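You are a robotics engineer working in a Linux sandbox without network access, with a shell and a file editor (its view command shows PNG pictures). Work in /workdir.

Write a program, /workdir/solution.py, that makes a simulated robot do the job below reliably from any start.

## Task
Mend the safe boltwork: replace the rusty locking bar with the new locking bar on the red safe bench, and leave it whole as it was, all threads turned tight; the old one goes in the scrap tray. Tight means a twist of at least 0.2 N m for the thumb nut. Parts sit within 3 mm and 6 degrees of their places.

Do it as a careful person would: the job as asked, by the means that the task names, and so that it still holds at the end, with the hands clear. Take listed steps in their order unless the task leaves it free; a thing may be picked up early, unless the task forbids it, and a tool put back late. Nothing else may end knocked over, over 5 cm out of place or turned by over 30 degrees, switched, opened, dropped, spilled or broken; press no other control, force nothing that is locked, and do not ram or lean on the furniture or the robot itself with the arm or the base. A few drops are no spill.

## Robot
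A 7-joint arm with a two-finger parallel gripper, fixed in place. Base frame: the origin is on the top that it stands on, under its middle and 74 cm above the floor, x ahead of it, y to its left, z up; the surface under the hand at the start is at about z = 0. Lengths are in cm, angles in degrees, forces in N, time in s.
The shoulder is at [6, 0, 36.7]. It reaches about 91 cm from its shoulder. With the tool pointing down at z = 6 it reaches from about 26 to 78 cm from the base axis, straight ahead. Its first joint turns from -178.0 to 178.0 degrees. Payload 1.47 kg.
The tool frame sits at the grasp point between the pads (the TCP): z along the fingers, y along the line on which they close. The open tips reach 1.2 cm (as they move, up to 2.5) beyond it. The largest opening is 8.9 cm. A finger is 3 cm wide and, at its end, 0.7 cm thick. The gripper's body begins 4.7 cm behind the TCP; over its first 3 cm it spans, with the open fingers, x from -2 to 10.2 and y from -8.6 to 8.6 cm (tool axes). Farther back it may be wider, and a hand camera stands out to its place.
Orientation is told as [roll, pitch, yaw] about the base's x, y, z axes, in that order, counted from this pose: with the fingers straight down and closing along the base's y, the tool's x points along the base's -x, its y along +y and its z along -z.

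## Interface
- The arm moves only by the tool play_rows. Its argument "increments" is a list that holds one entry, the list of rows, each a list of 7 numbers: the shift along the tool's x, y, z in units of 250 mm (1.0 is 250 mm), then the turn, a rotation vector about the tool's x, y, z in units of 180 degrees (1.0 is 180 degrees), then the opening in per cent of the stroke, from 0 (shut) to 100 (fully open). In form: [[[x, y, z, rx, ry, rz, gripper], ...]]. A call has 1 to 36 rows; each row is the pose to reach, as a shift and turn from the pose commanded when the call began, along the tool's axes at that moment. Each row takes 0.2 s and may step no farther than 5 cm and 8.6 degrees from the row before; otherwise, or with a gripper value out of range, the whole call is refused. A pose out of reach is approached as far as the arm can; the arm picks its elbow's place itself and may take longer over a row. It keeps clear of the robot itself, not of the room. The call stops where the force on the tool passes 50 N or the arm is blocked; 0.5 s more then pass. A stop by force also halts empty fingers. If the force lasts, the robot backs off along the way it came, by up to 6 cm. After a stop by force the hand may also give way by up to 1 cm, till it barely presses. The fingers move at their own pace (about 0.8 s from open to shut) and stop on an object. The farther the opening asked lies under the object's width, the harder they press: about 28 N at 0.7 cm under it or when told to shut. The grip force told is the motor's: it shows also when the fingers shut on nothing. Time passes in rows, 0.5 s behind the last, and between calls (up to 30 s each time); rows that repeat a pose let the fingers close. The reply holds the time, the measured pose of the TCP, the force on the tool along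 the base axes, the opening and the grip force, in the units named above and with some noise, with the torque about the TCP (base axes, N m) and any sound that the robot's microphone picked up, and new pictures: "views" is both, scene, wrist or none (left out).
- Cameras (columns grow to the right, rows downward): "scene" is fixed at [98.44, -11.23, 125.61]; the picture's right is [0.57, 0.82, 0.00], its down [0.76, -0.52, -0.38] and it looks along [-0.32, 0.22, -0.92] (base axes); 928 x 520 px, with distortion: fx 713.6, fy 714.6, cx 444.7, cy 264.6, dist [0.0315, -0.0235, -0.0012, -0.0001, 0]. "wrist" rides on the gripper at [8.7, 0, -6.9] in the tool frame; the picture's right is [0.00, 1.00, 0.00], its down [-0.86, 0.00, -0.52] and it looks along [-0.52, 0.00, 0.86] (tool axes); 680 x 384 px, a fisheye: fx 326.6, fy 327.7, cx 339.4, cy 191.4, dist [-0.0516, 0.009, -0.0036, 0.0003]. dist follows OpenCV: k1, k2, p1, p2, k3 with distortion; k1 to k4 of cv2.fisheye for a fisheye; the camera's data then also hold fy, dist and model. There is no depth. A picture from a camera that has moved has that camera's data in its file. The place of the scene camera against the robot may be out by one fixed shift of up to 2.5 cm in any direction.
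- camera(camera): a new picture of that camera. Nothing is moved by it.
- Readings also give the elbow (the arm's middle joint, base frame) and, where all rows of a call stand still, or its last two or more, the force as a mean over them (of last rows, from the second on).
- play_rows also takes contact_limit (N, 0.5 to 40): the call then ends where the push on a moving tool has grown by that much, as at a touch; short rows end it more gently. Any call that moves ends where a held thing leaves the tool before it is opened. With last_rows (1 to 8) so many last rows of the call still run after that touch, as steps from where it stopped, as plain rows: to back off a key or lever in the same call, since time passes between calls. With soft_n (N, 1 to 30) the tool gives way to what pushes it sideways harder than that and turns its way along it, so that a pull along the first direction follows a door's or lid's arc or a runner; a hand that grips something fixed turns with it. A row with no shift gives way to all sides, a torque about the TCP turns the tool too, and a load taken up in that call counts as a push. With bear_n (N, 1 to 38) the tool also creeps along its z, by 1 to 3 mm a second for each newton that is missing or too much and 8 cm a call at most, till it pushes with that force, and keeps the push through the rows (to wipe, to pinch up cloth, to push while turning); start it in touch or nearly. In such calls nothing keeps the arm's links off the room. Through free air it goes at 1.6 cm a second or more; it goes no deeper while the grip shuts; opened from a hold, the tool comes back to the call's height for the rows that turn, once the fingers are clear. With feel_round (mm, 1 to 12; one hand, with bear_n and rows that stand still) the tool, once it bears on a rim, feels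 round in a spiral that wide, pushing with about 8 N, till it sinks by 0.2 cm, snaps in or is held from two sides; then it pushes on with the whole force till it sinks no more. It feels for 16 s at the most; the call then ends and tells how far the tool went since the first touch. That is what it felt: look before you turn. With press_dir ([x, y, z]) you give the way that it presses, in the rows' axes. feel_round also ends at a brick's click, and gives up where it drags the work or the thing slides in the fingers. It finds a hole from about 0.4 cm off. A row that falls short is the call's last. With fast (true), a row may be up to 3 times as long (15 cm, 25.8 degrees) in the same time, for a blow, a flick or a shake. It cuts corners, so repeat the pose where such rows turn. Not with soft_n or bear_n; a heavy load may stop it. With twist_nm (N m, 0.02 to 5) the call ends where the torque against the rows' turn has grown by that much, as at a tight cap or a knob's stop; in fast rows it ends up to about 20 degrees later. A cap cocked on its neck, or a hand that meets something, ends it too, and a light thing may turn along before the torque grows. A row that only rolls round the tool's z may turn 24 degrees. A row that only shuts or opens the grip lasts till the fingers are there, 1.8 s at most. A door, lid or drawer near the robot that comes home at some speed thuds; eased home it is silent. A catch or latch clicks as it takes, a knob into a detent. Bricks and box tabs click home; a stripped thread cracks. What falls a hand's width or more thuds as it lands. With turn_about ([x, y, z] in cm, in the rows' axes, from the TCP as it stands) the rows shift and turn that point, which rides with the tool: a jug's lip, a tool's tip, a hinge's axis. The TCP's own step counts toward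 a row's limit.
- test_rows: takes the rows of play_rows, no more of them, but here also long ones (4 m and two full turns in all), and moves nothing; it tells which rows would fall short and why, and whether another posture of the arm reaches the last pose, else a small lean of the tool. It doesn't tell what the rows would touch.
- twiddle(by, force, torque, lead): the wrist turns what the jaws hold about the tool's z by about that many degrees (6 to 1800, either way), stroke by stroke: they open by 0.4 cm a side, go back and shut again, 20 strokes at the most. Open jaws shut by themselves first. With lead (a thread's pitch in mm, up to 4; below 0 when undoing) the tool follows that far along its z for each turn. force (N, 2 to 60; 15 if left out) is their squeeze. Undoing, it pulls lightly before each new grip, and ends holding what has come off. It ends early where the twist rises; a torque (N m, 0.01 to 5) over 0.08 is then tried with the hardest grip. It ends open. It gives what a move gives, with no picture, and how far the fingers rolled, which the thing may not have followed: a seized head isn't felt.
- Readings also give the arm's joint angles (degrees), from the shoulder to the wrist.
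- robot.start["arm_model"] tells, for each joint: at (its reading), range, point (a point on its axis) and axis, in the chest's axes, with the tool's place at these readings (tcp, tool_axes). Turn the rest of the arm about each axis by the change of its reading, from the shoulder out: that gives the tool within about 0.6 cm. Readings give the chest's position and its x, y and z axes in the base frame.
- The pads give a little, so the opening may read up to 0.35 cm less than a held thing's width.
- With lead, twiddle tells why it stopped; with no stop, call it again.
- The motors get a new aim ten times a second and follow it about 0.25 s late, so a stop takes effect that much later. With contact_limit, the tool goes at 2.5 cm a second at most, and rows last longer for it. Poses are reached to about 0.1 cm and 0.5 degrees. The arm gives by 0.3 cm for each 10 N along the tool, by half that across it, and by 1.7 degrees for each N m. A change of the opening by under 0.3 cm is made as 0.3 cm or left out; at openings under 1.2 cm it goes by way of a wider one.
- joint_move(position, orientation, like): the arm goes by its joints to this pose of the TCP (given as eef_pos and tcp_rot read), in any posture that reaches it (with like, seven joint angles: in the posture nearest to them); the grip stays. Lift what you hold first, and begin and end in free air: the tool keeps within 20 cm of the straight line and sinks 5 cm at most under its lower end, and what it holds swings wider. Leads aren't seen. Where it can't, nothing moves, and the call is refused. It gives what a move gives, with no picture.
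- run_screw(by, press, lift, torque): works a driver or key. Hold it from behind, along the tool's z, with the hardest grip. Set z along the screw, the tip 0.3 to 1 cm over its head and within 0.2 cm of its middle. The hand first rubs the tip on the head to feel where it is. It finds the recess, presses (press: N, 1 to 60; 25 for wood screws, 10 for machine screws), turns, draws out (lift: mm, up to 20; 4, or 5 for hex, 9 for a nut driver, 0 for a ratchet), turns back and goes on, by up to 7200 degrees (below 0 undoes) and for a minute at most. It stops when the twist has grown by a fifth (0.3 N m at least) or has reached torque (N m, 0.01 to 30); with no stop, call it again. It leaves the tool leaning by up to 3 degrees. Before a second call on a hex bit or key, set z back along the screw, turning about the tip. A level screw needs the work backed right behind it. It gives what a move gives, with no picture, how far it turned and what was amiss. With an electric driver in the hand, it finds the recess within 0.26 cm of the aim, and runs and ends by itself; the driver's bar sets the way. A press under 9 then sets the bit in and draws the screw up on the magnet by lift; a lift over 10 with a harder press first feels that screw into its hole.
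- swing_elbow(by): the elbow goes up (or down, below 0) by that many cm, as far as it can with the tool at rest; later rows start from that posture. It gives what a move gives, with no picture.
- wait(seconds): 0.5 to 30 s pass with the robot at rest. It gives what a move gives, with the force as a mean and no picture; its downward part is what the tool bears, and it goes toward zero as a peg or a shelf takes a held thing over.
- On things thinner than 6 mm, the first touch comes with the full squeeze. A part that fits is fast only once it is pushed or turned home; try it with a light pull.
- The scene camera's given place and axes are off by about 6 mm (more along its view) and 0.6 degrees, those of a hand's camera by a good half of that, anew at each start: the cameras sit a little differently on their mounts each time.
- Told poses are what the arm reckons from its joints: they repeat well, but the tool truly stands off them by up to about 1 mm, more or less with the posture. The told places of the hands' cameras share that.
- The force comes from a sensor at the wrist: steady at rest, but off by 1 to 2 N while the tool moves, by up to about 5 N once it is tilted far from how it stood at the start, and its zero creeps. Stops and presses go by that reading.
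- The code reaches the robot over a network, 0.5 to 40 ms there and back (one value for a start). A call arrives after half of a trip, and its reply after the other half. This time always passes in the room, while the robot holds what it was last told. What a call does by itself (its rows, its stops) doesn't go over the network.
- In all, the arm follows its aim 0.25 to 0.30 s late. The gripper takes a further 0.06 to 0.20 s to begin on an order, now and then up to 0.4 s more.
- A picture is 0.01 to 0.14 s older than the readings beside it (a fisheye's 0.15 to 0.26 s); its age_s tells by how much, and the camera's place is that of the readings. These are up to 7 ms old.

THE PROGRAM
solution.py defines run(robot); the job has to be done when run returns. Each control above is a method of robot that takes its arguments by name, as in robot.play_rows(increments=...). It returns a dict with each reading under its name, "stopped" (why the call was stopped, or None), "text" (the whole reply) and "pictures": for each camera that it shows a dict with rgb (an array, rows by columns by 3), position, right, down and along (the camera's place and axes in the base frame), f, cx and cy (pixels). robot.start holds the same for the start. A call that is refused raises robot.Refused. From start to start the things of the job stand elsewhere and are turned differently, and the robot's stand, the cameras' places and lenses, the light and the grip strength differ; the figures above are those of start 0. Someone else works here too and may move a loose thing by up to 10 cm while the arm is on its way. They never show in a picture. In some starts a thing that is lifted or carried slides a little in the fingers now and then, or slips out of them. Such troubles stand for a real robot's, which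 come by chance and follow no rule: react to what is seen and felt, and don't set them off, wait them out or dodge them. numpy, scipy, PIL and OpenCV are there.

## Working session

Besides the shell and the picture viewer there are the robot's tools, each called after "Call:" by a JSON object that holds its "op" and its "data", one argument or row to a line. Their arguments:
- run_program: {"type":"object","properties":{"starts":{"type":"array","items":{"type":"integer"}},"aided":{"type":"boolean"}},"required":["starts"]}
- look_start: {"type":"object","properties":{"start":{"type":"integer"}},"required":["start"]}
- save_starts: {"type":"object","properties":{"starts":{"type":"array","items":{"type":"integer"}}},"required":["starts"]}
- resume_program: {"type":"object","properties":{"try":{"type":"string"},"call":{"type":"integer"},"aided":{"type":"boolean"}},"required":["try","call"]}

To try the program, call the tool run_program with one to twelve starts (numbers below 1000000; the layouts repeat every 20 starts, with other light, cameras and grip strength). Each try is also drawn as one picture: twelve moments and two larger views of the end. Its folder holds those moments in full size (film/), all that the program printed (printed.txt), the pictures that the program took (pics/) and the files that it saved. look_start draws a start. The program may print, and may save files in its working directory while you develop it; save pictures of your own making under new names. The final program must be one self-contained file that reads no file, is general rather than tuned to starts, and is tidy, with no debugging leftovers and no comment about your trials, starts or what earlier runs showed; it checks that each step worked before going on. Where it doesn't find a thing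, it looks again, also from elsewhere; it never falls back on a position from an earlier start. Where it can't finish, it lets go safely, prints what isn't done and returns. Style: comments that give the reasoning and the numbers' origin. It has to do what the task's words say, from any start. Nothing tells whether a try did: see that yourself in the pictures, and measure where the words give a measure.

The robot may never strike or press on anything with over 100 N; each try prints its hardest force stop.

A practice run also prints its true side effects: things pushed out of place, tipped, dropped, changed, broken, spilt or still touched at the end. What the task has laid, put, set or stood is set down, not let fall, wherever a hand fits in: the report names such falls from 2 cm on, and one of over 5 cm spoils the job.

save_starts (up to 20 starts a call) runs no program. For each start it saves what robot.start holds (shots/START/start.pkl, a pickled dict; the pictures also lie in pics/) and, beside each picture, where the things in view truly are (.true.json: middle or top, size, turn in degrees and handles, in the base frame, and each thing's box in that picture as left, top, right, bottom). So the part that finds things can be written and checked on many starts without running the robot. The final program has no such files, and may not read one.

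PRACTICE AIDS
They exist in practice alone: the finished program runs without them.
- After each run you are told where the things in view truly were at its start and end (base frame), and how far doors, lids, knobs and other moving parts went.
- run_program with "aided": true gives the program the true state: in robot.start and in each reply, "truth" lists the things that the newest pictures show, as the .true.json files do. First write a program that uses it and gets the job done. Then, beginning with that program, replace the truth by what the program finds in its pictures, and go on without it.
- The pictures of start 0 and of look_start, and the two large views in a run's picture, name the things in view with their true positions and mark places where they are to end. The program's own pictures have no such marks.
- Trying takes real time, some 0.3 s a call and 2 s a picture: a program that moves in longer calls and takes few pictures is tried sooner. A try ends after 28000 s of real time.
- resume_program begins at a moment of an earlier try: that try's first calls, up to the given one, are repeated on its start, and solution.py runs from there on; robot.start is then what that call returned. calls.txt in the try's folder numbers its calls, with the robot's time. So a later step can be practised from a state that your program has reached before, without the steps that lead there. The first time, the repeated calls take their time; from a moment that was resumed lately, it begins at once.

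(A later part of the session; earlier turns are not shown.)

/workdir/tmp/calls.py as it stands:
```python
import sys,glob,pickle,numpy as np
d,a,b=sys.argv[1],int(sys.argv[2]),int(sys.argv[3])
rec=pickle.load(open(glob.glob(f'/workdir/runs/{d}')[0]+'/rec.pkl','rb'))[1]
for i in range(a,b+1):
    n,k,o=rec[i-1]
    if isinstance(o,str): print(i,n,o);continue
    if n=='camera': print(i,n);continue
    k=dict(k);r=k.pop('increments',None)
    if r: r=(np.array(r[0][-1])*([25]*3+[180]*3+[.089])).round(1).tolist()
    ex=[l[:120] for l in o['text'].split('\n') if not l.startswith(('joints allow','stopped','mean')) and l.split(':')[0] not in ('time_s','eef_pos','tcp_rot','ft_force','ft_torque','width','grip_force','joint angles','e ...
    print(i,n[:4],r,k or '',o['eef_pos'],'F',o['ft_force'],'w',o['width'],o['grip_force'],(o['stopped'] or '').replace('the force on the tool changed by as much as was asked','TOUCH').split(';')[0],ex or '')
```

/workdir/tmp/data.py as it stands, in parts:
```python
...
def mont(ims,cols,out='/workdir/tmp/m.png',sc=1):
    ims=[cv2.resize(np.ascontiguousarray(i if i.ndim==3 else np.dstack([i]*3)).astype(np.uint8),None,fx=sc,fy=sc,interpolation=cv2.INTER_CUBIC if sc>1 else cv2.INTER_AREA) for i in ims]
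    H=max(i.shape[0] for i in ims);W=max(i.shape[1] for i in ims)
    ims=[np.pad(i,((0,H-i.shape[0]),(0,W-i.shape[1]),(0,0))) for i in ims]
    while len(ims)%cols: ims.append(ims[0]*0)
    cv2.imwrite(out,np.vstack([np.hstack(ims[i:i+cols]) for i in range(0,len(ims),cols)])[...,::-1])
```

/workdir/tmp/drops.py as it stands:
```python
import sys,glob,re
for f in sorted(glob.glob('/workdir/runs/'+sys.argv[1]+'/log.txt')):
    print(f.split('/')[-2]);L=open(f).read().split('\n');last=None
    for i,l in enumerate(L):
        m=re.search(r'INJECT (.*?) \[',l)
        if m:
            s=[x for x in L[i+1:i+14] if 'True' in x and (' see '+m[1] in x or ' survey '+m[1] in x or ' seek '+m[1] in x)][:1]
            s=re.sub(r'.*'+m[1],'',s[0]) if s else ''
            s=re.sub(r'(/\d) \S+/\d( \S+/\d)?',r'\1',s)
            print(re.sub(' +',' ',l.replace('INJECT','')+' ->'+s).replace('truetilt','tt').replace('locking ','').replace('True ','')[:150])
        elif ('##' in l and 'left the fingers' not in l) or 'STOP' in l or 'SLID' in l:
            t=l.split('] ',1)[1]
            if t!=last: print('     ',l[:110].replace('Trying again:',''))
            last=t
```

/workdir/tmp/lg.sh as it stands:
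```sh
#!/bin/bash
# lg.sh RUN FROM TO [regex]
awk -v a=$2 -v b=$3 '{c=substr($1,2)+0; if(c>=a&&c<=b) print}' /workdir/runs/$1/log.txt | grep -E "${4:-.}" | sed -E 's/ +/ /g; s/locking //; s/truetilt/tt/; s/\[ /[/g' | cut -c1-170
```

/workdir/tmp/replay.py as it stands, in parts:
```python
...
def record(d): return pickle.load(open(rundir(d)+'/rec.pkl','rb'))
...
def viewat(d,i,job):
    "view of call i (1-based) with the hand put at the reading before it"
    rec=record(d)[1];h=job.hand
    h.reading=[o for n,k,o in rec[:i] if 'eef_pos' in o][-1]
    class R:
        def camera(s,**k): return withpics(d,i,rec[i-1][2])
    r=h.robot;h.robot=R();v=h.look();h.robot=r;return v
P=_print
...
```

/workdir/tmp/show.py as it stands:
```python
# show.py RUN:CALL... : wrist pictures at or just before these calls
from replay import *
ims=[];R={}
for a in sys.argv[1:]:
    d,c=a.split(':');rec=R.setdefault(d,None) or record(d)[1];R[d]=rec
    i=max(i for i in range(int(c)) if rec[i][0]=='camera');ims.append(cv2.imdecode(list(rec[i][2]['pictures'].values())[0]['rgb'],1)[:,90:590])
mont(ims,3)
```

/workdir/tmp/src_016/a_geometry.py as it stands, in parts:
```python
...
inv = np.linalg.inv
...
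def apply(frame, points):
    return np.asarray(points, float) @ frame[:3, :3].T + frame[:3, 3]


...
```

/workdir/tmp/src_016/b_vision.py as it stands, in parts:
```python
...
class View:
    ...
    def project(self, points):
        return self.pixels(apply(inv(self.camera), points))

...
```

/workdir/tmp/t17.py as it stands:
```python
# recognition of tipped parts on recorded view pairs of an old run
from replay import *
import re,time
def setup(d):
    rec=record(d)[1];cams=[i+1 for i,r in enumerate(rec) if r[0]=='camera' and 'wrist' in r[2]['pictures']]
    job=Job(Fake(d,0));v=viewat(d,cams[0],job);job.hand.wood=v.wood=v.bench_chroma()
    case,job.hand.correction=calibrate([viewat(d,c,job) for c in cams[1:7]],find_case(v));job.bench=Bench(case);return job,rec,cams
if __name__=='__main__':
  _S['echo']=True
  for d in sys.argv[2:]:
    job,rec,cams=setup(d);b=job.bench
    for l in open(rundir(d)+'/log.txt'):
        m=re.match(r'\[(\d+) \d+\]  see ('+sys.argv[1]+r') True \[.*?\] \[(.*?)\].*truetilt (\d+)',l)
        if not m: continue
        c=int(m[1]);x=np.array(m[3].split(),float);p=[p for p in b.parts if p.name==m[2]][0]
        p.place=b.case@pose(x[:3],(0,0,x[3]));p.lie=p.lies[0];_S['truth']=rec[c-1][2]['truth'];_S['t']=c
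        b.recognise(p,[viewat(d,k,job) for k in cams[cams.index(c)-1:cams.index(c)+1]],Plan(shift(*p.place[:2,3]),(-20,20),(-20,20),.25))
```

Call:
{"op": "run_program", "data": {
  "starts": [51,54,55,58,59,61],
  "aided": true
}}

```text
start 51: the program ran to its end; ended at 1597 s after 483 calls; force stops 0; side effects: none; picture: runs/016_start51/film.png
truly, at the start (base frame, cm): locking bar middle [62.4, 12.9, 6.9], turned 45.0 degrees; locking bar middle [78.4, 14.6, 1.7], turned -157.0 degrees; locking bar middle [55.3, 20.0, 6.9], turned 45.0 degrees; bolt carrier middle [53.9, 11.5, 7.6], turned 45.0 degrees; guide strap middle [61.1, 18.7, 7.6], turned 45.0 degrees; thumb nut middle [62.9, 16.9, 8.8], turned 45.0 degrees; thumb nut middle [59.3, 20.5, 8.8], turned 45.0 degrees; rusty locking bar middle [58.8, 16.4, 6.9], turned 45.0 degrees; scrap tray top [62.2, 31.7, 0.4], turned -177.0 degrees; leaflet middle [31.6, 38.0, 13.3], turned 52.0 degrees; scrap tray middle [62.2, 31.7, 1.2], turned -177.0 degrees
truly, at the end (base frame, cm): locking bar middle [62.4, 12.9, 6.9], turned 45.0 degrees; locking bar middle [58.9, 16.4, 6.9], turned 45.0 degrees; locking bar middle [55.3, 19.9, 6.9], turned 45.0 degrees; bolt carrier middle [54.0, 11.5, 7.6], turned 45.0 degrees; guide strap middle [61.1, 18.6, 7.6], turned 45.0 degrees; thumb nut middle [62.9, 16.9, 8.8], turned -59.0 degrees; thumb nut middle [59.3, 20.5, 8.8], turned -7.0 degrees; rusty locking bar middle [62.2, 31.7, 2.1], turned 18.0 degrees; scrap tray top [62.2, 31.7, 0.4], turned -177.0 degrees; scrap tray middle [62.2, 31.7, 1.2], turned -177.0 degrees; leaflet middle [31.6, 38.0, 13.3], turned 52.0 degrees; motor block middle [84.8, 7.1, 1.1], turned 31.0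 degrees
[482] The boltwork is mended.

start 54: the program ran to its end; ended at 1503 s after 472 calls; force stops 0; side effects: none; picture: runs/016_start54/film.png
truly, at the start (base frame, cm): locking bar middle [34.1, 41.2, 6.9], turned 45.0 degrees; locking bar middle [44.9, 37.1, 1.7], turned -161.0 degrees; locking bar middle [27.0, 48.2, 6.9], turned 45.0 degrees; bolt carrier middle [25.6, 39.8, 7.6], turned 45.0 degrees; guide strap middle [32.8, 47.0, 7.6], turned 45.0 degrees; thumb nut middle [34.6, 45.2, 8.8], turned 45.0 degrees; thumb nut middle [31.0, 48.7, 8.8], turned 45.0 degrees; rusty locking bar middle [30.5, 44.7, 6.9], turned 45.0 degrees; scrap tray top [38.2, 59.7, 0.4], turned 6.0 degrees; leaflet middle [2.1, 65.4, 13.3], turned 50.0 degrees
truly, at the end (base frame, cm): locking bar middle [34.1, 41.1, 6.9], turned 46.0 degrees; locking bar middle [30.6, 44.7, 6.9], turned 45.0 degrees; locking bar middle [27.0, 48.2, 6.9], turned 46.0 degrees; bolt carrier middle [25.6, 39.8, 7.6], turned 45.0 degrees; guide strap middle [32.8, 47.0, 7.6], turned 45.0 degrees; thumb nut middle [34.6, 45.2, 8.8], turned 14.0 degrees; thumb nut middle [31.0, 48.7, 8.8], turned -145.0 degrees; rusty locking bar middle [38.1, 59.7, 2.1], turned 22.0 degrees; scrap tray top [38.3, 59.7, 0.4], turned 6.0 degrees; scrap tray middle [38.3, 59.7, 1.2], turned 6.0 degrees; leaflet middle [2.1, 65.4, 13.3], turned 50.0 degrees; motor block middle [56.6, 35.4, 1.1], turned 31.0 degrees
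[471] The boltwork is mended.

start 55: the program ran to its end; ended at 1213 s after 467 calls; force stops 0; side effects: none; picture: runs/016_start55/film.png
truly, at the start (base frame, cm): locking bar middle [30.0, 53.2, 6.9], turned 90.0 degrees; locking bar middle [32.9, 64.9, 1.7], turned 24.0 degrees; locking bar middle [20.0, 53.2, 6.9], turned 90.0 degrees; bolt carrier middle [25.0, 46.3, 7.6], turned 90.0 degrees; guide strap middle [25.0, 56.4, 7.6], turned 90.0 degrees; thumb nut middle [27.5, 56.4, 8.8], turned 90.0 degrees; thumb nut middle [22.5, 56.4, 8.8], turned 90.0 degrees; rusty locking bar middle [25.0, 53.2, 6.9], turned 90.0 degrees; scrap tray top [17.2, 69.0, 0.4], turned 119.0 degrees; leaflet middle [-2.8, 47.0, 13.3], turned 89.0 degrees
truly, at the end (base frame, cm): locking bar middle [30.0, 53.2, 6.9], turned 90.0 degrees; locking bar middle [25.0, 53.2, 6.9], turned 90.0 degrees; locking bar middle [20.0, 53.2, 6.9], turned 90.0 degrees; bolt carrier middle [25.0, 46.3, 7.6], turned 90.0 degrees; guide strap middle [25.1, 56.4, 7.6], turned 90.0 degrees; thumb nut middle [43.0, 50.0, 0.8], turned 32.0 degrees; thumb nut middle [45.6, 61.4, 1.2], turned 60.0 degrees; rusty locking bar middle [17.2, 68.9, 2.1], turned 104.0 degrees; scrap tray top [17.2, 69.0, 0.4], turned 119.0 degrees; motor block middle [50.0, 65.0, 1.1], turned 76.0 degrees; scrap tray middle [17.2, 69.0, 1.2], turned 119.0 degrees
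[466] Stopped because the fingers can't get at the thumb nut. Not done: tightening thumb nut 1; tightening thumb nut 2; checking that th

start 58: the program ran to its end; ended at 2266 s after 784 calls; force stops 0; side effects: none; picture: runs/016_start58/film.png
truly, at the start (base frame, cm): locking bar middle [12.9, -62.4, 6.9], turned -45.0 degrees; locking bar middle [5.0, -67.2, 1.7], turned 59.0 degrees; locking bar middle [20.0, -55.3, 6.9], turned -45.0 degrees; bolt carrier middle [11.5, -53.9, 7.6], turned -45.0 degrees; guide strap middle [18.7, -61.1, 7.6], turned -45.0 degrees; thumb nut middle [16.9, -62.9, 8.8], turned -45.0 degrees; thumb nut middle [20.4, -59.3, 8.8], turned -45.0 degrees; rusty locking bar middle [16.4, -58.8, 6.9], turned -45.0 degrees; scrap tray top [16.7, -78.8, 0.4], turned 141.0 degrees; leaflet middle [42.3, -41.8, 13.3], turned -58.0 degrees
truly, at the end (base frame, cm): locking bar middle [12.9, -62.4, 6.9], turned -45.0 degrees; locking bar middle [16.4, -58.8, 6.9], turned -45.0 degrees; locking bar middle [20.0, -55.3, 6.9], turned -45.0 degrees; bolt carrier middle [11.5, -54.0, 7.6], turned -45.0 degrees; guide strap middle [18.7, -61.1, 7.6], turned 135.0 degrees; thumb nut middle [16.9, -62.9, 8.8], turned 40.0 degrees; thumb nut middle [20.4, -59.3, 8.8], turned -161.0 degrees; rusty locking bar middle [16.6, -78.9, 2.1], turned -54.0 degrees; scrap tray top [16.6, -78.9, 0.4], turned 141.0 degrees; scrap tray middle [16.6, -78.9, 1.2], turned 141.0 degrees; motor block middle [7.1, -84.9, 1.1], turned -59.0 degrees
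[783] The boltwork is mended.

start 59: the program ran to its end; ended at 934 s after 279 calls; force stops 0; side effects: sd rusty was dropped, not set down; picture: runs/016_start59/film.png
truly, at the start (base frame, cm): locking bar middle [53.2, -40.0, 6.9], turned 0.0 degrees; locking bar middle [59.0, -50.8, 1.7], turned -134.0 degrees; locking bar middle [53.2, -30.0, 6.9], turned 0.0 degrees; bolt carrier middle [46.2, -35.0, 7.6], turned 0.0 degrees; guide strap middle [56.4, -35.0, 7.6], turned 0.0 degrees; thumb nut middle [56.4, -37.5, 8.8], turned 0.0 degrees; thumb nut middle [56.4, -32.5, 8.8], turned 0.0 degrees; rusty locking bar middle [53.2, -35.0, 6.9], turned 0.0 degrees; scrap tray top [71.7, -30.7, 0.4], turned 157.0 degrees; leaflet middle [62.8, -9.7, 13.3], turned -2.0 degrees
truly, at the end (base frame, cm): locking bar middle [53.2, -40.0, 6.9], turned 0.0 degrees; locking bar middle [59.0, -50.8, 1.7], turned -134.0 degrees; locking bar middle [53.2, -30.0, 6.9], turned 0.0 degrees; bolt carrier middle [18.2, -38.4, 0.4], turned -73.0 degrees; guide strap middle [30.8, -55.9, 0.4], turned 24.0 degrees; thumb nut middle [68.8, -38.1, 1.2], turned 156.0 degrees; thumb nut middle [42.7, -51.4, 0.8], turned -33.0 degrees; rusty locking bar middle [68.6, -35.7, 1.8], turned 156.0 degrees; scrap tray top [71.9, -30.3, 0.4], turned 157.0 degrees; scrap tray middle [71.9, -30.3, 1.2], turned 157.0 degrees; leaflet middle [62.8, -9.7, 13.3], turned -2.0 degrees; motor block middle [65.0, -60.0, 1.1], turned -14.0 degrees
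[278] Stopped because the fingers can't get at the rusty locking bar. Not done: laying the rusty bar in the scrap tray; fitting the new

start 61: the program ran to its end; ended at 1582 s after 536 calls; force stops 0; side effects: none; picture: runs/016_start61/film.png
truly, at the start (base frame, cm): locking bar middle [35.0, 53.2, 6.9], turned 90.0 degrees; locking bar middle [41.3, 67.4, 1.7], turned 48.0 degrees; locking bar middle [25.0, 53.2, 6.9], turned 90.0 degrees; bolt carrier middle [30.0, 46.3, 7.6], turned 90.0 degrees; guide strap middle [30.0, 56.4, 7.6], turned 90.0 degrees; thumb nut middle [32.5, 56.4, 8.8], turned 90.0 degrees; thumb nut middle [27.5, 56.4, 8.8], turned 90.0 degrees; rusty locking bar middle [30.0, 53.2, 6.9], turned 90.0 degrees; scrap tray top [22.6, 67.1, 0.4], turned 38.0 degrees; leaflet middle [-0.1, 45.8, 13.3], turned 93.0 degrees
truly, at the end (base frame, cm): locking bar middle [35.0, 53.2, 6.9], turned 90.0 degrees; locking bar middle [30.3, 56.4, 6.8], turned 90.0 degrees; locking bar middle [25.0, 53.2, 6.9], turned 90.0 degrees; bolt carrier middle [47.4, 26.5, 0.4], turned 32.0 degrees; guide strap middle [51.0, 44.4, 0.4], turned 135.0 degrees; thumb nut middle [43.0, 56.6, 0.8], turned -138.0 degrees; thumb nut middle [30.7, 65.2, 0.8], turned 62.0 degrees; rusty locking bar middle [22.6, 67.2, 2.1], turned 53.0 degrees; scrap tray top [22.6, 67.1, 0.4], turned 38.0 degrees; motor block middle [55.0, 65.0, 1.1], turned 76.0 degrees
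[535] Stopped because the new locking bar is nowhere to be seen. Not done: fitting the new bar; refitting the bolt carrier; refitting th
```

```bash
cd /workdir; sed -i "s/' survey '+m\[1\] in x\]/' seek '+m[1] in x]/; s/if ' see '+m\[1\] in x or/if 'True' in x and (' see '+m[1] in x or ' survey '+m[1] in x or/; s/' seek '+m\[1\] in x\]/' seek '+m[1] in x)]/" tmp/drops.py; python3 tmp/drops.py '016_*'
```

```text
016_start51
[130 607] bolt carrier [-23. -10.8 10.7] 0.0 -> 1.32(1.30)/0 [-17.5 -11.8 0.9 -68.6 58.6] err [-0.1 0.07 -0.01] yaw 0 tt 59 0.6
[161 666] rusty bar [-3.5 0.1 9.9] 0.0 -> 1.23(1.21)/0 [-3.2 -0. 6.3 1. 0. ] err [-0.05 0.03 -0.01] yaw 0 tt 0 0.3
[299 932] thumb nut [ 9.1 -4.4 6.6] 0.0 -> 1.19(1.19)/1 [ 8.3 -6.8 1.3 139.9 90. ] err [0.05 0.1 0.08] yaw 93 tt 90 1.8
      [482 1595] ## The boltwork is mended.
016_start54
[85 498] thumb nut [ 6.1 -1.4 2.8] 2.4 -> 1.42(1.40)/0 [ 5.9 -1.5 0. 12.1 0. ] err [-0.01 -0.07 0. ] yaw -158 tt 0 0.3
[165 642] rusty bar [12.7 5.3 2.9] 1.96 -> 1.18(1.16)/0 [ 12.9 5.2 1.4 -23.4 0. ] err [ 0.05 0.05 -0.04] yaw -0 tt 0 0.3
[188 688] new bar [ 1.8 -15.7 7.1] 0.0 -> 1.08(1.08)/1 [ 1.5 -15.9 1. 174. 90. ] err [-0.06 -0.02 0. ] yaw 0 tt 90 3.1
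[277 872] bolt carrier [-10.6 0.1 11.6] 0.0 -> 1.20(1.18)/0 [-7.6 -0.1 7.6 0.8 6.1] err [ 0.09 -0.01 0.58] yaw -0 tt 0 0.1
      [289 890] STOP play_rows stopped in row 3: the held thing left the tool 0.0 [25.61, 39.67, 10.46]
      [291 894] ##  the fingers missed the bolt carrier.
[362 1018] thumb nut [ 12.2 -11.4 6.7] 0.0 -> 1.40(1.38)/0 [ 13.5 -15. 0. -45. 0. ] err [-0.07 -0.06 0. ] yaw -29 tt 0 2.4
      [471 1501] ## The boltwork is mended.
016_start55
[45 255] thumb nut [ 9. -11.5 7.2] 0.0 -> 1.11(1.11)/1 [ 16.2 -12.5 1.3 -64.2 90. ] err [ 0.01 -0.13 0.08] yaw 91 tt 90 2.5
[80 490] thumb nut [ 9.1 -15.1 6.8] 0.0 -> 1.25(1.25)/1 [ 5.5 -19.9 1.3 -119.3 90. ] err [ 0.09 -0.1 0.08] yaw -90 tt 90 2.9
[226 772] bolt carrier [-23.3 -15.9 8.7] 0.0 -> 1.53(1.51)/0 [-23.5 -19.6 -0. -48.6 0. ] err [ 0.11 -0.12 -0.05] yaw 0 tt 0 0.7
[274 866] guide strap [ -7.3 -19.5 4.5] 0.0 -> 1.55(1.53)/0 [ -7.4 -19.4 -0. 49.5 0. ] err [ 0.06 -0.03 -0.05] yaw 0 tt 0 0.1
[317 952] thumb nut [ -5.7 -18.1 7. ] 0.0 -> 1.18(1.18)/1 [ -5.5 -27.8 1.3 -30.3 90. ] err [ 0.04 -0.11 0.08] yaw 89 tt 90 2.5
      [367 1052] STOP play_rows stopped in row 6: the held thing left the tool 0.0 [43.4, 50.6, 5.79]
      [380 1075] ##  the fingers can't get at the thumb nut.
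      [466 1211] ## Stopped because the fingers can't get at the thumb nut. Not done: tightening thumb nut 1; tighte
016_start58
[78 541] thumb nut [ 9.1 -15.1 7.1] 0.0 -> 1.28(1.35)/2 [ 11.1 -16.6 2.5 -135.2 180. ] err [-0.12 0. 0.47] yaw -75 tt 180 3.0
      [101 594] ##  the thumb nut is no longer where it was.
[185 752] bolt carrier [-38.4 -6.3 5. ] 0.0 -> 1.46(1.44)/0 [-37.6 -8.6 -0. -71.6 0. ] err [-0.09 -0.07 -0.05] yaw 0 tt 0 0.1
[212 824] rusty bar [-0.4 0. 13.7] 0.0 -> 1.05(1.16)/0 [-2.4 0.1 6.4 0. 8.3] err [-0.07 -0.11 0.14] yaw -0 tt 16 3.5
[275 972] new bar [12.1 -7.6 7.6] 0.8 -> 1.03(1.03)/2 [ 5.2 -6.7 2.8 58.2 91. ] err [ 0.01 -0.06 0.46] yaw -1 tt 96 2.8
      [275 972] ##  the arm didn't get to where it was sent.
      [276 975] STOP play_rows stopped in row 5: the held thing left the tool 0.0 [13.13, -73.03, 9.09]
      [306 1040] ##  the new locking bar can't be put in its place from this grip.
      [416 1251] ##  the fingers missed the guide strap.
[429 1280] guide strap [-16.2 -14.5 11.2] 0.0 -> 1.31(1.29)/0 [-19. -19.4 0.2 40.7 10.4] 0.4
      [442 1303] ##  the fingers can't get at the guide strap.
[491 1389] thumb nut [ 6.1 -2.4 10.6] 0.0 -> 1.02(1.03)/2 [ 3. 1.4 1.6 -135.1 180. ] err [-0.15 -0.07 0. ] yaw 143 tt 180 2.7
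      [588 1591] STOP play_rows stopped in row 6: the held thing left the tool 0.0 [27.82, -64.12, 5.91]
      [658 1869]  held thumb nut SLID [-0.44 -0.    0.05] turn -16.5 err [-0.23 -0.1   0.47] yaw -25 truetilt 30
      [783 2264] ## The boltwork is mended.
016_start59
[43 258] thumb nut [ 3. -2.5 13.3] 0.0 -> 1.25(1.23)/0 [13.5 -3.1 0. 0. 0. ] err [-0.02 -0.07 -0.1 ] yaw 127 tt 4 2.1
[159 667] rusty bar [ 3.2 -0.1 13.4] 0.0 -> 1.05(1.08)/1 [ 12.1 -0.9 1.2 156. 94.2] err [ 0.13 0.28 -0.66] yaw -0 tt 19 4.5
      [179 709] ##  the fingers can't get at the rusty locking bar.
      [278 931] ## Stopped because the fingers can't get at the rusty locking bar. Not done: laying the rusty bar in
016_start61
[51 309] thumb nut [ -1. -16.6 6.7] 0.0 -> 1.32(1.32)/2 [ 0.2 -13. 1.6 90.4 180. ] err [-0.1 0.01 0. ] yaw -42 tt 180 2.4
[89 638] thumb nut [ 9. -3.3 7. ] 0.0 -> 1.43(1.41)/0 [ 8.8 -0.7 0. -90.4 0. ] err [-0.1 -0.04 0. ] yaw -62 tt 0 2.6
      [143 743] STOP play_rows stopped in row 4: the held thing left the tool 0.0 [34.63, 40.4, 12.36]
[226 905] new bar [-3.6 -0.1 13.5] 0.0 ->
      [234 921] ##  the fingers missed the new locking bar.
      [285 1031] ##  the new locking bar is nowhere to be seen.
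      [535 1575] ## Stopped because the new locking bar is nowhere to be seen. Not done: fitting the new bar; refitt
```

```bash
cd /workdir && tmp/lg.sh 016_start55 317 400 'nut|##'; echo; tmp/lg.sh 016_start59 159 195 'rusty|##|tray'; echo; tmp/lg.sh 016_start61 220 260 'new|##|pinch'; echo; tmp/lg.sh 016_start58 405 470 'strap|##'; python3 - <<'E'
import sys;sys.path.insert(0,'/workdir/tmp')
from replay import *
for d,a,b in [('016_start55',370,382),('016_start59',160,182),('016_start61',226,250),('016_start58',430,443)]:
    rec=record(d)[1];P([i+1 for i,r in enumerate(rec) if r[0]=='camera' and a<i<b])
E
```

```text
[317 952] INJECT thumb nut [-5.7 -18.1 7. ] 0.0
[317 952] ## Trying again: the thumb nut has left the fingers.
[323 963] see thumb nut False 0.05(0.05)/1 0.05(0.03)/0 -0.27(0.03)/2 0.2
[331 979] seek thumb nut True 1.18(1.18)/1 0.93(0.93)/2 0.65(0.93)/0 [-5.5 -27.8 1.3 -30.3 90. ] err [0.04 -0.11 0.08] yaw 89 tt 90 2.5
[335 988] see thumb nut True 1.25(1.25)/1 1.01(1.01)/2 0.74(1.02)/0 [-5.4 -27.9 1.3 -29.7 90. ] err [0.13 -0.04 0.08] yaw 90 tt 90 0.3
[335 988] grip thumb nut 2.5 [-1.6 0. 1. ] lean 0 [0.04 3.9 ] 0.0
[340 997] check thumb nut 1.39 0.01
[347 1010] held thumb nut [-0. -0. 0.] turn 0.0 err [0.04 -0.08 0.02] yaw 30 tt 45
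[349 1014] lower thumb nut 0.17 [-6. -18. 0.8 -36.1 45. ]
[356 1029] see thumb nut True 1.21(1.33)/1 1.13(1.13)/2 0.85(1.13)/0 [-4.8 -18.9 1.7 -36.4 125.6] err [0.19 0.08 0.13] yaw 31 tt 47 0.3
[360 1036] see thumb nut True 1.25(1.38)/1 1.09(1.17)/2 0.82(1.18)/0 [-4.8 -18.9 1.9 -36.2 129.2] err [0.23 0.15 0.26] yaw 31 tt 47 0.3
[360 1036] grip thumb nut 2.5 [-1.6 -0. 0. ] lean 39 [0. 3.9] 0.0
[364 1046] check thumb nut 1.35 0.07
[367 1052] ## Trying again: the thumb nut has left the fingers.
[376 1067] survey thumb nut True 1.02(1.21)/1 0.98(1.20)/2 0.88(1.18)/0 [-5.8 -18.1 2.4 -35.1 148.3] err [0. 0.03 0.88] yaw 23 tt 0 0.6
[376 1067] survey thumb nut True 1.10(1.10)/1 1.00(1.00)/2 0.71(0.99)/0 [4.8 -21.5 1.3 73.6 90. ] err [0.24 -0.18 0.08] yaw 103 tt 90 0.6
[380 1075] see thumb nut True 1.08(1.31)/1 0.73(0.90)/2 0.46(0.91)/0 [-6. -18.1 2. -33.7 156.1] err [0.11 -0.1 0.5 ] yaw 24 tt 0 0.3
[380 1075] ## Trying again: the fingers can't get at the thumb nut.
[388 1086] survey thumb nut True 1.14(1.41)/1 0.93(1.13)/2 0.66(1.15)/0 [-6.2 -18. 2.1 -31.7 168.4] err [0.05 -0.08 0.53] yaw 26 tt 0 0.8
[388 1086] survey thumb nut True 1.08(1.08)/1 1.00(1.00)/2 0.73(1.01)/0 [5.5 -19.6 1.3 -117.3 90. ] err [-0.12 -0.05 0.08] yaw -88 tt 90 0.9
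[392 1094] see thumb nut True 1.13(1.42)/1 0.55(0.86)/2 0.22(0.79)/0 [-6.3 -18. 0.1 -31.4 1.3] err [0.1 -0.05 0.1 ] yaw 26 tt 0 0.3
[396 1101] see thumb nut True 1.11(1.41)/1 0.61(0.95)/2 0.33(0.94)/0 [-6.3 -18. -0. -31.4 0.8] err [0.08 -0.07 -0.01] yaw 26 tt 0 0.3
[396 1101] ## Trying again: the fingers can't get at the thumb nut.

[159 667] INJECT rusty bar [3.2 -0.1 13.4] 0.0
[159 667] ## Trying again: the rusty bar has left the fingers.
[164 676] see scrap tray True 1.52(1.50)/0 [15.4 4.8 0. 157.2 0. ] err [-0.09 -0.05 -0. ] yaw -0 tt 0 0.1
[168 683] see rusty bar False 0.16(0.14)/0 -0.00(0.08)/2 -0.03(0.12)/1 0.4
[175 697] seek rusty bar True 1.05(1.08)/1 1.03(1.07)/2 0.91(1.11)/0 [12.1 -0.9 1.2 156. 94.2] err [0.13 0.28 -0.66] yaw -0 tt 19 4.5
[179 709] see rusty bar True 1.17(1.15)/0 0.85(1.15)/1 0.82(1.12)/2 [12.1 -0.8 1.1 156.1 6.9] err [-0.11 -0.17 -0.07] yaw -0 tt 19 0.5
[179 709] ## Trying again: the fingers can't get at the rusty bar.
[187 722] survey rusty bar True 1.06(1.06)/1 0.99(1.05)/2 0.77(1.05)/0 [12.1 -0.8 1.3 155.8 97.5] err [0.16 0.4 -0.66] yaw -1 tt 19 0.5
[187 722] survey scrap tray True 1.44(1.42)/0 [15.6 4.7 0. 157.6 0. ] 0.1
[191 736] see scrap tray True 1.50(1.48)/0 [15.4 4.8 0. 157.3 0. ] err [-0.11 -0.05 0. ] yaw -0 tt 0 0.1
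[195 743] see rusty bar True 1.20(1.18)/0 0.88(0.96)/2 0.88(0.96)/1 [12.1 -0.8 1.2 155.9 12. ] err [-0.12 -0.09 -0.01] yaw -0 tt 19 0.3
[195 743] ## Trying again: the fingers can't get at the rusty bar.

[221 891] check new bar 1.14 0.02
[226 905] INJECT new bar [-3.6 -0.1 13.5] 0.0
[226 905] ## Trying again: the new bar has left the fingers.
[234 921] ## Trying again: the fingers missed the new bar.
[243 933] survey new bar False 0.64(0.64)/1 0.62(0.62)/2 0.59(0.57)/0 2.2
[251 949] survey new bar False 0.65(0.65)/1 0.64(0.64)/2 0.59(0.67)/0 1.9
[259 970] survey new bar False 0.63(0.63)/2 0.60(0.60)/1 0.55(0.53)/0 1.9

[407 1234] see guide strap True 1.54(1.52)/0 [-24. -21. 0.1 27.2 7.6] err [-0. -0.02 0.05] yaw 0 tt 0 0.1
[407 1234] grip guide strap 2.2 [0. -0. 2.7] lean 8 [0. 3.6] 0.0
[412 1242] check guide strap 1.52 0.16
[416 1251] ## Trying again: the fingers missed the guide strap.
[421 1261] see guide strap True 1.55(1.53)/0 [-23.1 -20.6 0.1 26.1 8.9] err [-0.04 -0.01 0.05] yaw -0 tt 0 0.1
[421 1261] grip guide strap 2.2 [0. -0.2 3. ] lean 13 [0. 3.6] 0.0
[425 1269] check guide strap 1.49 0.21
[429 1280] INJECT guide strap [-16.2 -14.5 11.2] 0.0
[429 1280] ## Trying again: the guide strap has left the fingers.
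[438 1292] survey guide strap False 0.53(0.51)/0 0.0
[438 1292] survey guide strap True 1.31(1.29)/0 [-19. -19.4 0.2 40.7 10.4] 0.4
[442 1303] see guide strap True 1.56(1.54)/0 [-19.1 -19.4 0. 40.7 8.7] 0.1
[442 1303] ## Trying again: the fingers can't get at the guide strap.
[451 1315] survey guide strap True 1.27(1.25)/0 [-19.1 -19.4 -0. 40.7 0. ] 0.1
[455 1323] see guide strap True 1.52(1.50)/0 [-19.2 -19.5 -0. 40.5 0. ] 0.1
[455 1323] grip guide strap 2.2 [0. -0. 2.6] lean 0 [0.03 3.6 ] 0.0
[460 1332] check guide strap 1.56 0.16
[467 1344] held guide strap [-0.06 -0.01 -0. ] turn 0.13 err [-0.01 0.02 0.01] yaw 180 tt 180
[469 1350] lower guide strap -0.08 [0. 0. 7.3 0. 0. ]
[372, 374, 376, 378, 380, 382]
[162, 164, 166, 168, 170, 172, 175, 177, 179, 181]
[237, 239, 241, 243, 245, 247, 249]
[432, 434, 436, 438, 440, 442]
```

```bash
cd /workdir && python3 tmp/show.py 016_start55:358 016_start59:177 016_start59:179 016_start61:239 016_start58:419 016_start58:442
```

```text
(no output)
```

View /workdir/tmp/m.png

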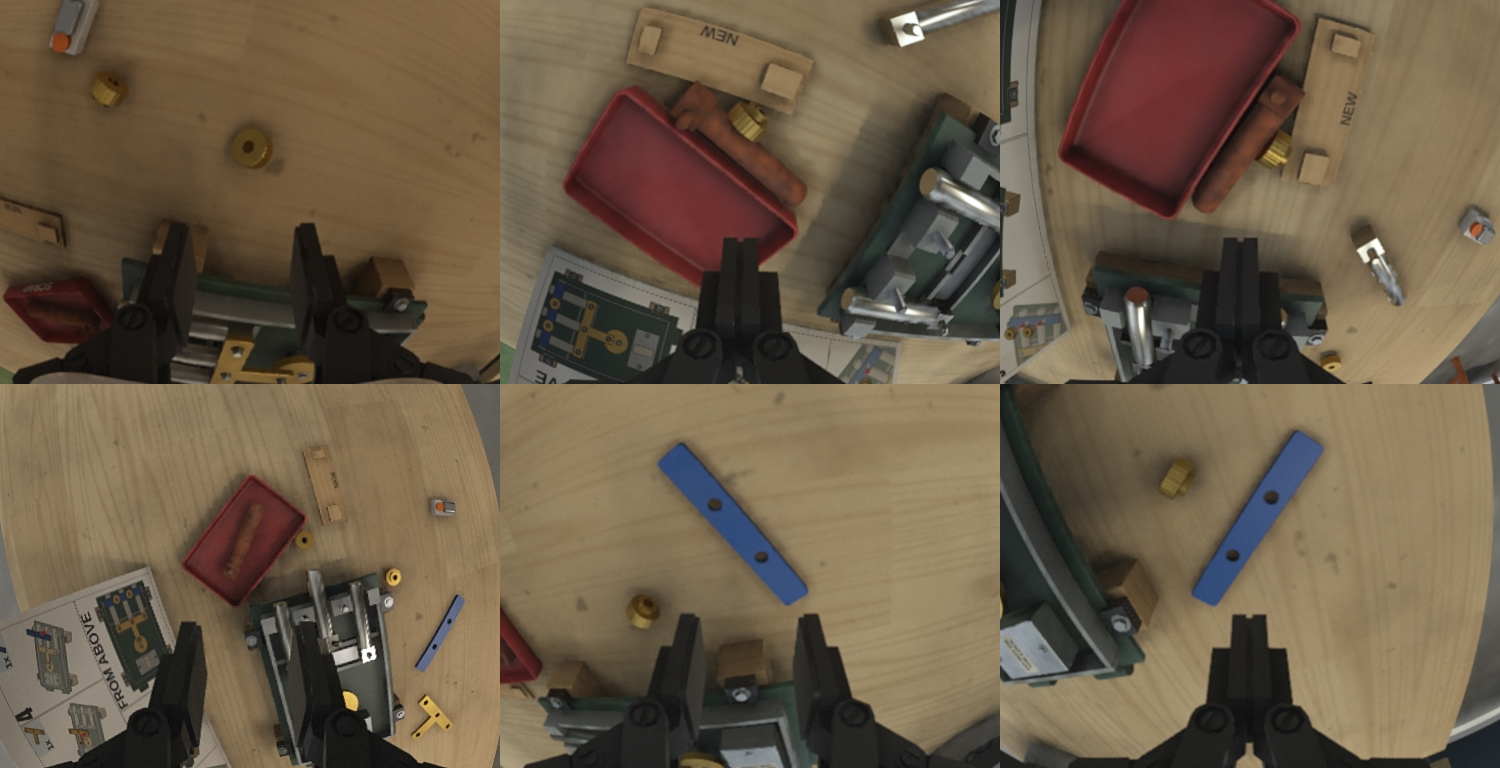

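```bash
cd /workdir && python3 tmp/calls.py 016_start61 227 234 | cut -c1-200; python3 - <<'E'
import sys;sys.path.insert(0,'/workdir/tmp')
from replay import *
from t17 import setup
job,rec,cams=setup('016_start61')
for c in (221,239):
  for t in rec[c-1][2].get('truth') or []:
    if t['name']=='locking bar': P(c,apply(inv(job.bench.case),t['centre']),t['yaw'],t['tilt'])
ims=[]
for c in (237,241,243):
    v=viewat('016_start61',c,job);q=v.project(apply(job.bench.case,(-2,0,6))).astype(int);ims.append(cv2.resize(v.rgb[max(0,q[1]-60):q[1]+60,q[0]-60:q[0]+60],None,fx=4,fy=4,interpolation=cv2.INTER_CUBIC).clip(0,255))
mont(ims,3)
E
tmp/lg.sh 016_start58 270 345 'new|##'; tmp/lg.sh 016_start54 277 310 'carrier|##'
```

```text
227 play [1.0, 0.0, -2.8, 0.0, -0.0, 0.0, 0.0] {'contact_limit': 20} [29.92, 52.73, 16.45] F [-0.2, -0.1, 0.3] w 0.0 22.2  
228 play [0.0, 0.0, -0.0, 0.0, -0.0, 0.0, 3.4]  [29.94, 52.77, 16.44] F [0.0, 0.0, 0.2] w 3.4 0.1  
229 play [-0.5, -0.0, 2.4, 0.1, -20.1, 0.1, 3.4]  [29.91, 53.12, 14.05] F [0.2, 0.0, 0.4] w 3.4 0.0  
230 play [-0.1, 0.0, 6.2, -0.1, -0.2, 0.0, 3.4] {'contact_limit': 4.0} [29.9, 53.02, 7.87] F [-0.2, 0.1, 0.2] w 3.4 0.1  
231 play [0.1, 0.0, -0.0, 0.3, 0.1, 0.0, 3.4] {'contact_limit': 4.0} [29.94, 53.12, 7.9] F [-0.1, 0.2, 0.3] w 3.4 0.0  
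232 play [-0.0, -0.0, -0.0, -0.0, 0.0, -0.0, 0.0]  [29.95, 53.11, 7.9] F [0.1, 0.1, 0.5] w 2.69 27.8  
233 play [-0.0, 0.0, 0.0, -0.0, 0.0, -0.0, 3.4]  [29.95, 53.11, 7.89] F [0.0, 0.1, 0.1] w 3.4 0.1  
234 play [-0.0, 0.0, -3.5, -0.0, 0.0, -0.0, 3.4] {'contact_limit': 10} [29.97, 53.05, 11.38] F [-0.1, 0.2, 0.2] w 3.4 0.1  
221 [-3.19 -5.09  6.91] 90.0 0
221 [ 11.   -11.41   1.71] 48.0 0
221 [-3.17  4.91  6.91] 90.0 0
239 [-3.19 -5.09  6.91] 90.0 0
239 [ 0.02 -0.4   6.81] 90.0 28
239 [-3.17  4.91  6.91] 90.0 0
[275 972] INJECT new bar [12.1 -7.6 7.6] 0.8
[275 972] ## Trying again: the arm didn't get to where it was sent.
[276 975] ## Trying again: the new bar has left the fingers.
[286 991] survey new bar False 0.13(0.13)/2 0.13(0.13)/1 -0.09(0.13)/0 0.3
[286 991] survey new bar True 1.03(1.03)/2 0.99(0.99)/1 0.74(1.02)/0 [5.2 -6.7 2.8 58.2 91. ] err [0.01 -0.06 0.46] yaw -1 tt 96 2.8
[290 1004] see new bar False 1.00(1.00)/2 0.96(0.96)/1 0.73(0.83)/0 0.2
[297 1018] seek new bar True 1.04(1.04)/2 0.99(0.99)/1 0.74(1.02)/0 [5.1 -6.7 2.5 58. 92.7] err [-0.06 -0.02 0.14] yaw -1 tt 96 4.0
[297 1018] grip new bar 2.0 [2. -1.9 -0. ] lean 26 [0.53 3.4 ] 1.7
[302 1033] check new bar 0.99 0.22
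[306 1040] ## Trying again: the new bar can't be put in its place from this grip.
[311 1049] held new bar [-0. 0. -0.] turn 0.0 err [-0.08 -0.04 0.11] yaw 0 tt 94
[313 1054] lower new bar 0.11 [-7.5 -19.5 1. 39.8 90. ]
[324 1075] survey new bar True 1.13(1.13)/2 1.07(1.07)/1 0.83(1.04)/0 [-7.6 -19.6 1. 38.9 90. ] err [-0.18 -0.06 0. ] yaw -1 tt 90 0.3
[328 1083] see new bar True 1.14(1.14)/2 1.07(1.07)/1 0.96(0.94)/0 [-7.5 -19.5 1.1 39.6 93.7] err [-0.04 -0.03 0.06] yaw -1 tt 90 0.2
[328 1083] grip new bar 2.0 [-0.3 -1.7 0. ] lean 4 [0.3 3.4] 0.0
[332 1091] check new bar 1.09 0.16
[341 1109] held new bar [-0. -0. 0.] turn -0.0 err [-0. -0.05 0.04] yaw -0 tt 85
[343 1115] lower new bar 0.18 [-2.9 -0. 6.2 0. 90. ]
[277 872] INJECT bolt carrier [-10.6 0.1 11.6] 0.0
[277 872] ## Trying again: the bolt carrier has left the fingers.
[282 880] see bolt carrier True 1.20(1.18)/0 [-7.6 -0.1 7.6 0.8 6.1] err [0.09 -0.01 0.58] yaw -0 tt 0 0.1
[282 880] grip bolt carrier 2.0 [-2.9 0. 2.6] lean 6 [0.06 3.4 ] 0.0
[287 886] check bolt carrier 1.24 0.38
[291 894] ## Trying again: the fingers missed the bolt carrier.
[299 904] survey bolt carrier True 1.21(1.19)/0 [-7.6 -0.1 7.4 -2.3 2.7] err [-0.04 0.09 0.24] yaw -0 tt 0 0.1
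[304 913] see bolt carrier True 1.29(1.27)/0 [-7.6 -0.2 7.2 -1.7 0. ] err [-0.02 -0.02 -0.03] yaw 0 tt 0 0.1
[304 913] grip bolt carrier 2.0 [-2.9 0. 2.6] lean 0 [0.07 3.4 ] 0.0
[308 919] check bolt carrier 1.26 0.03
```

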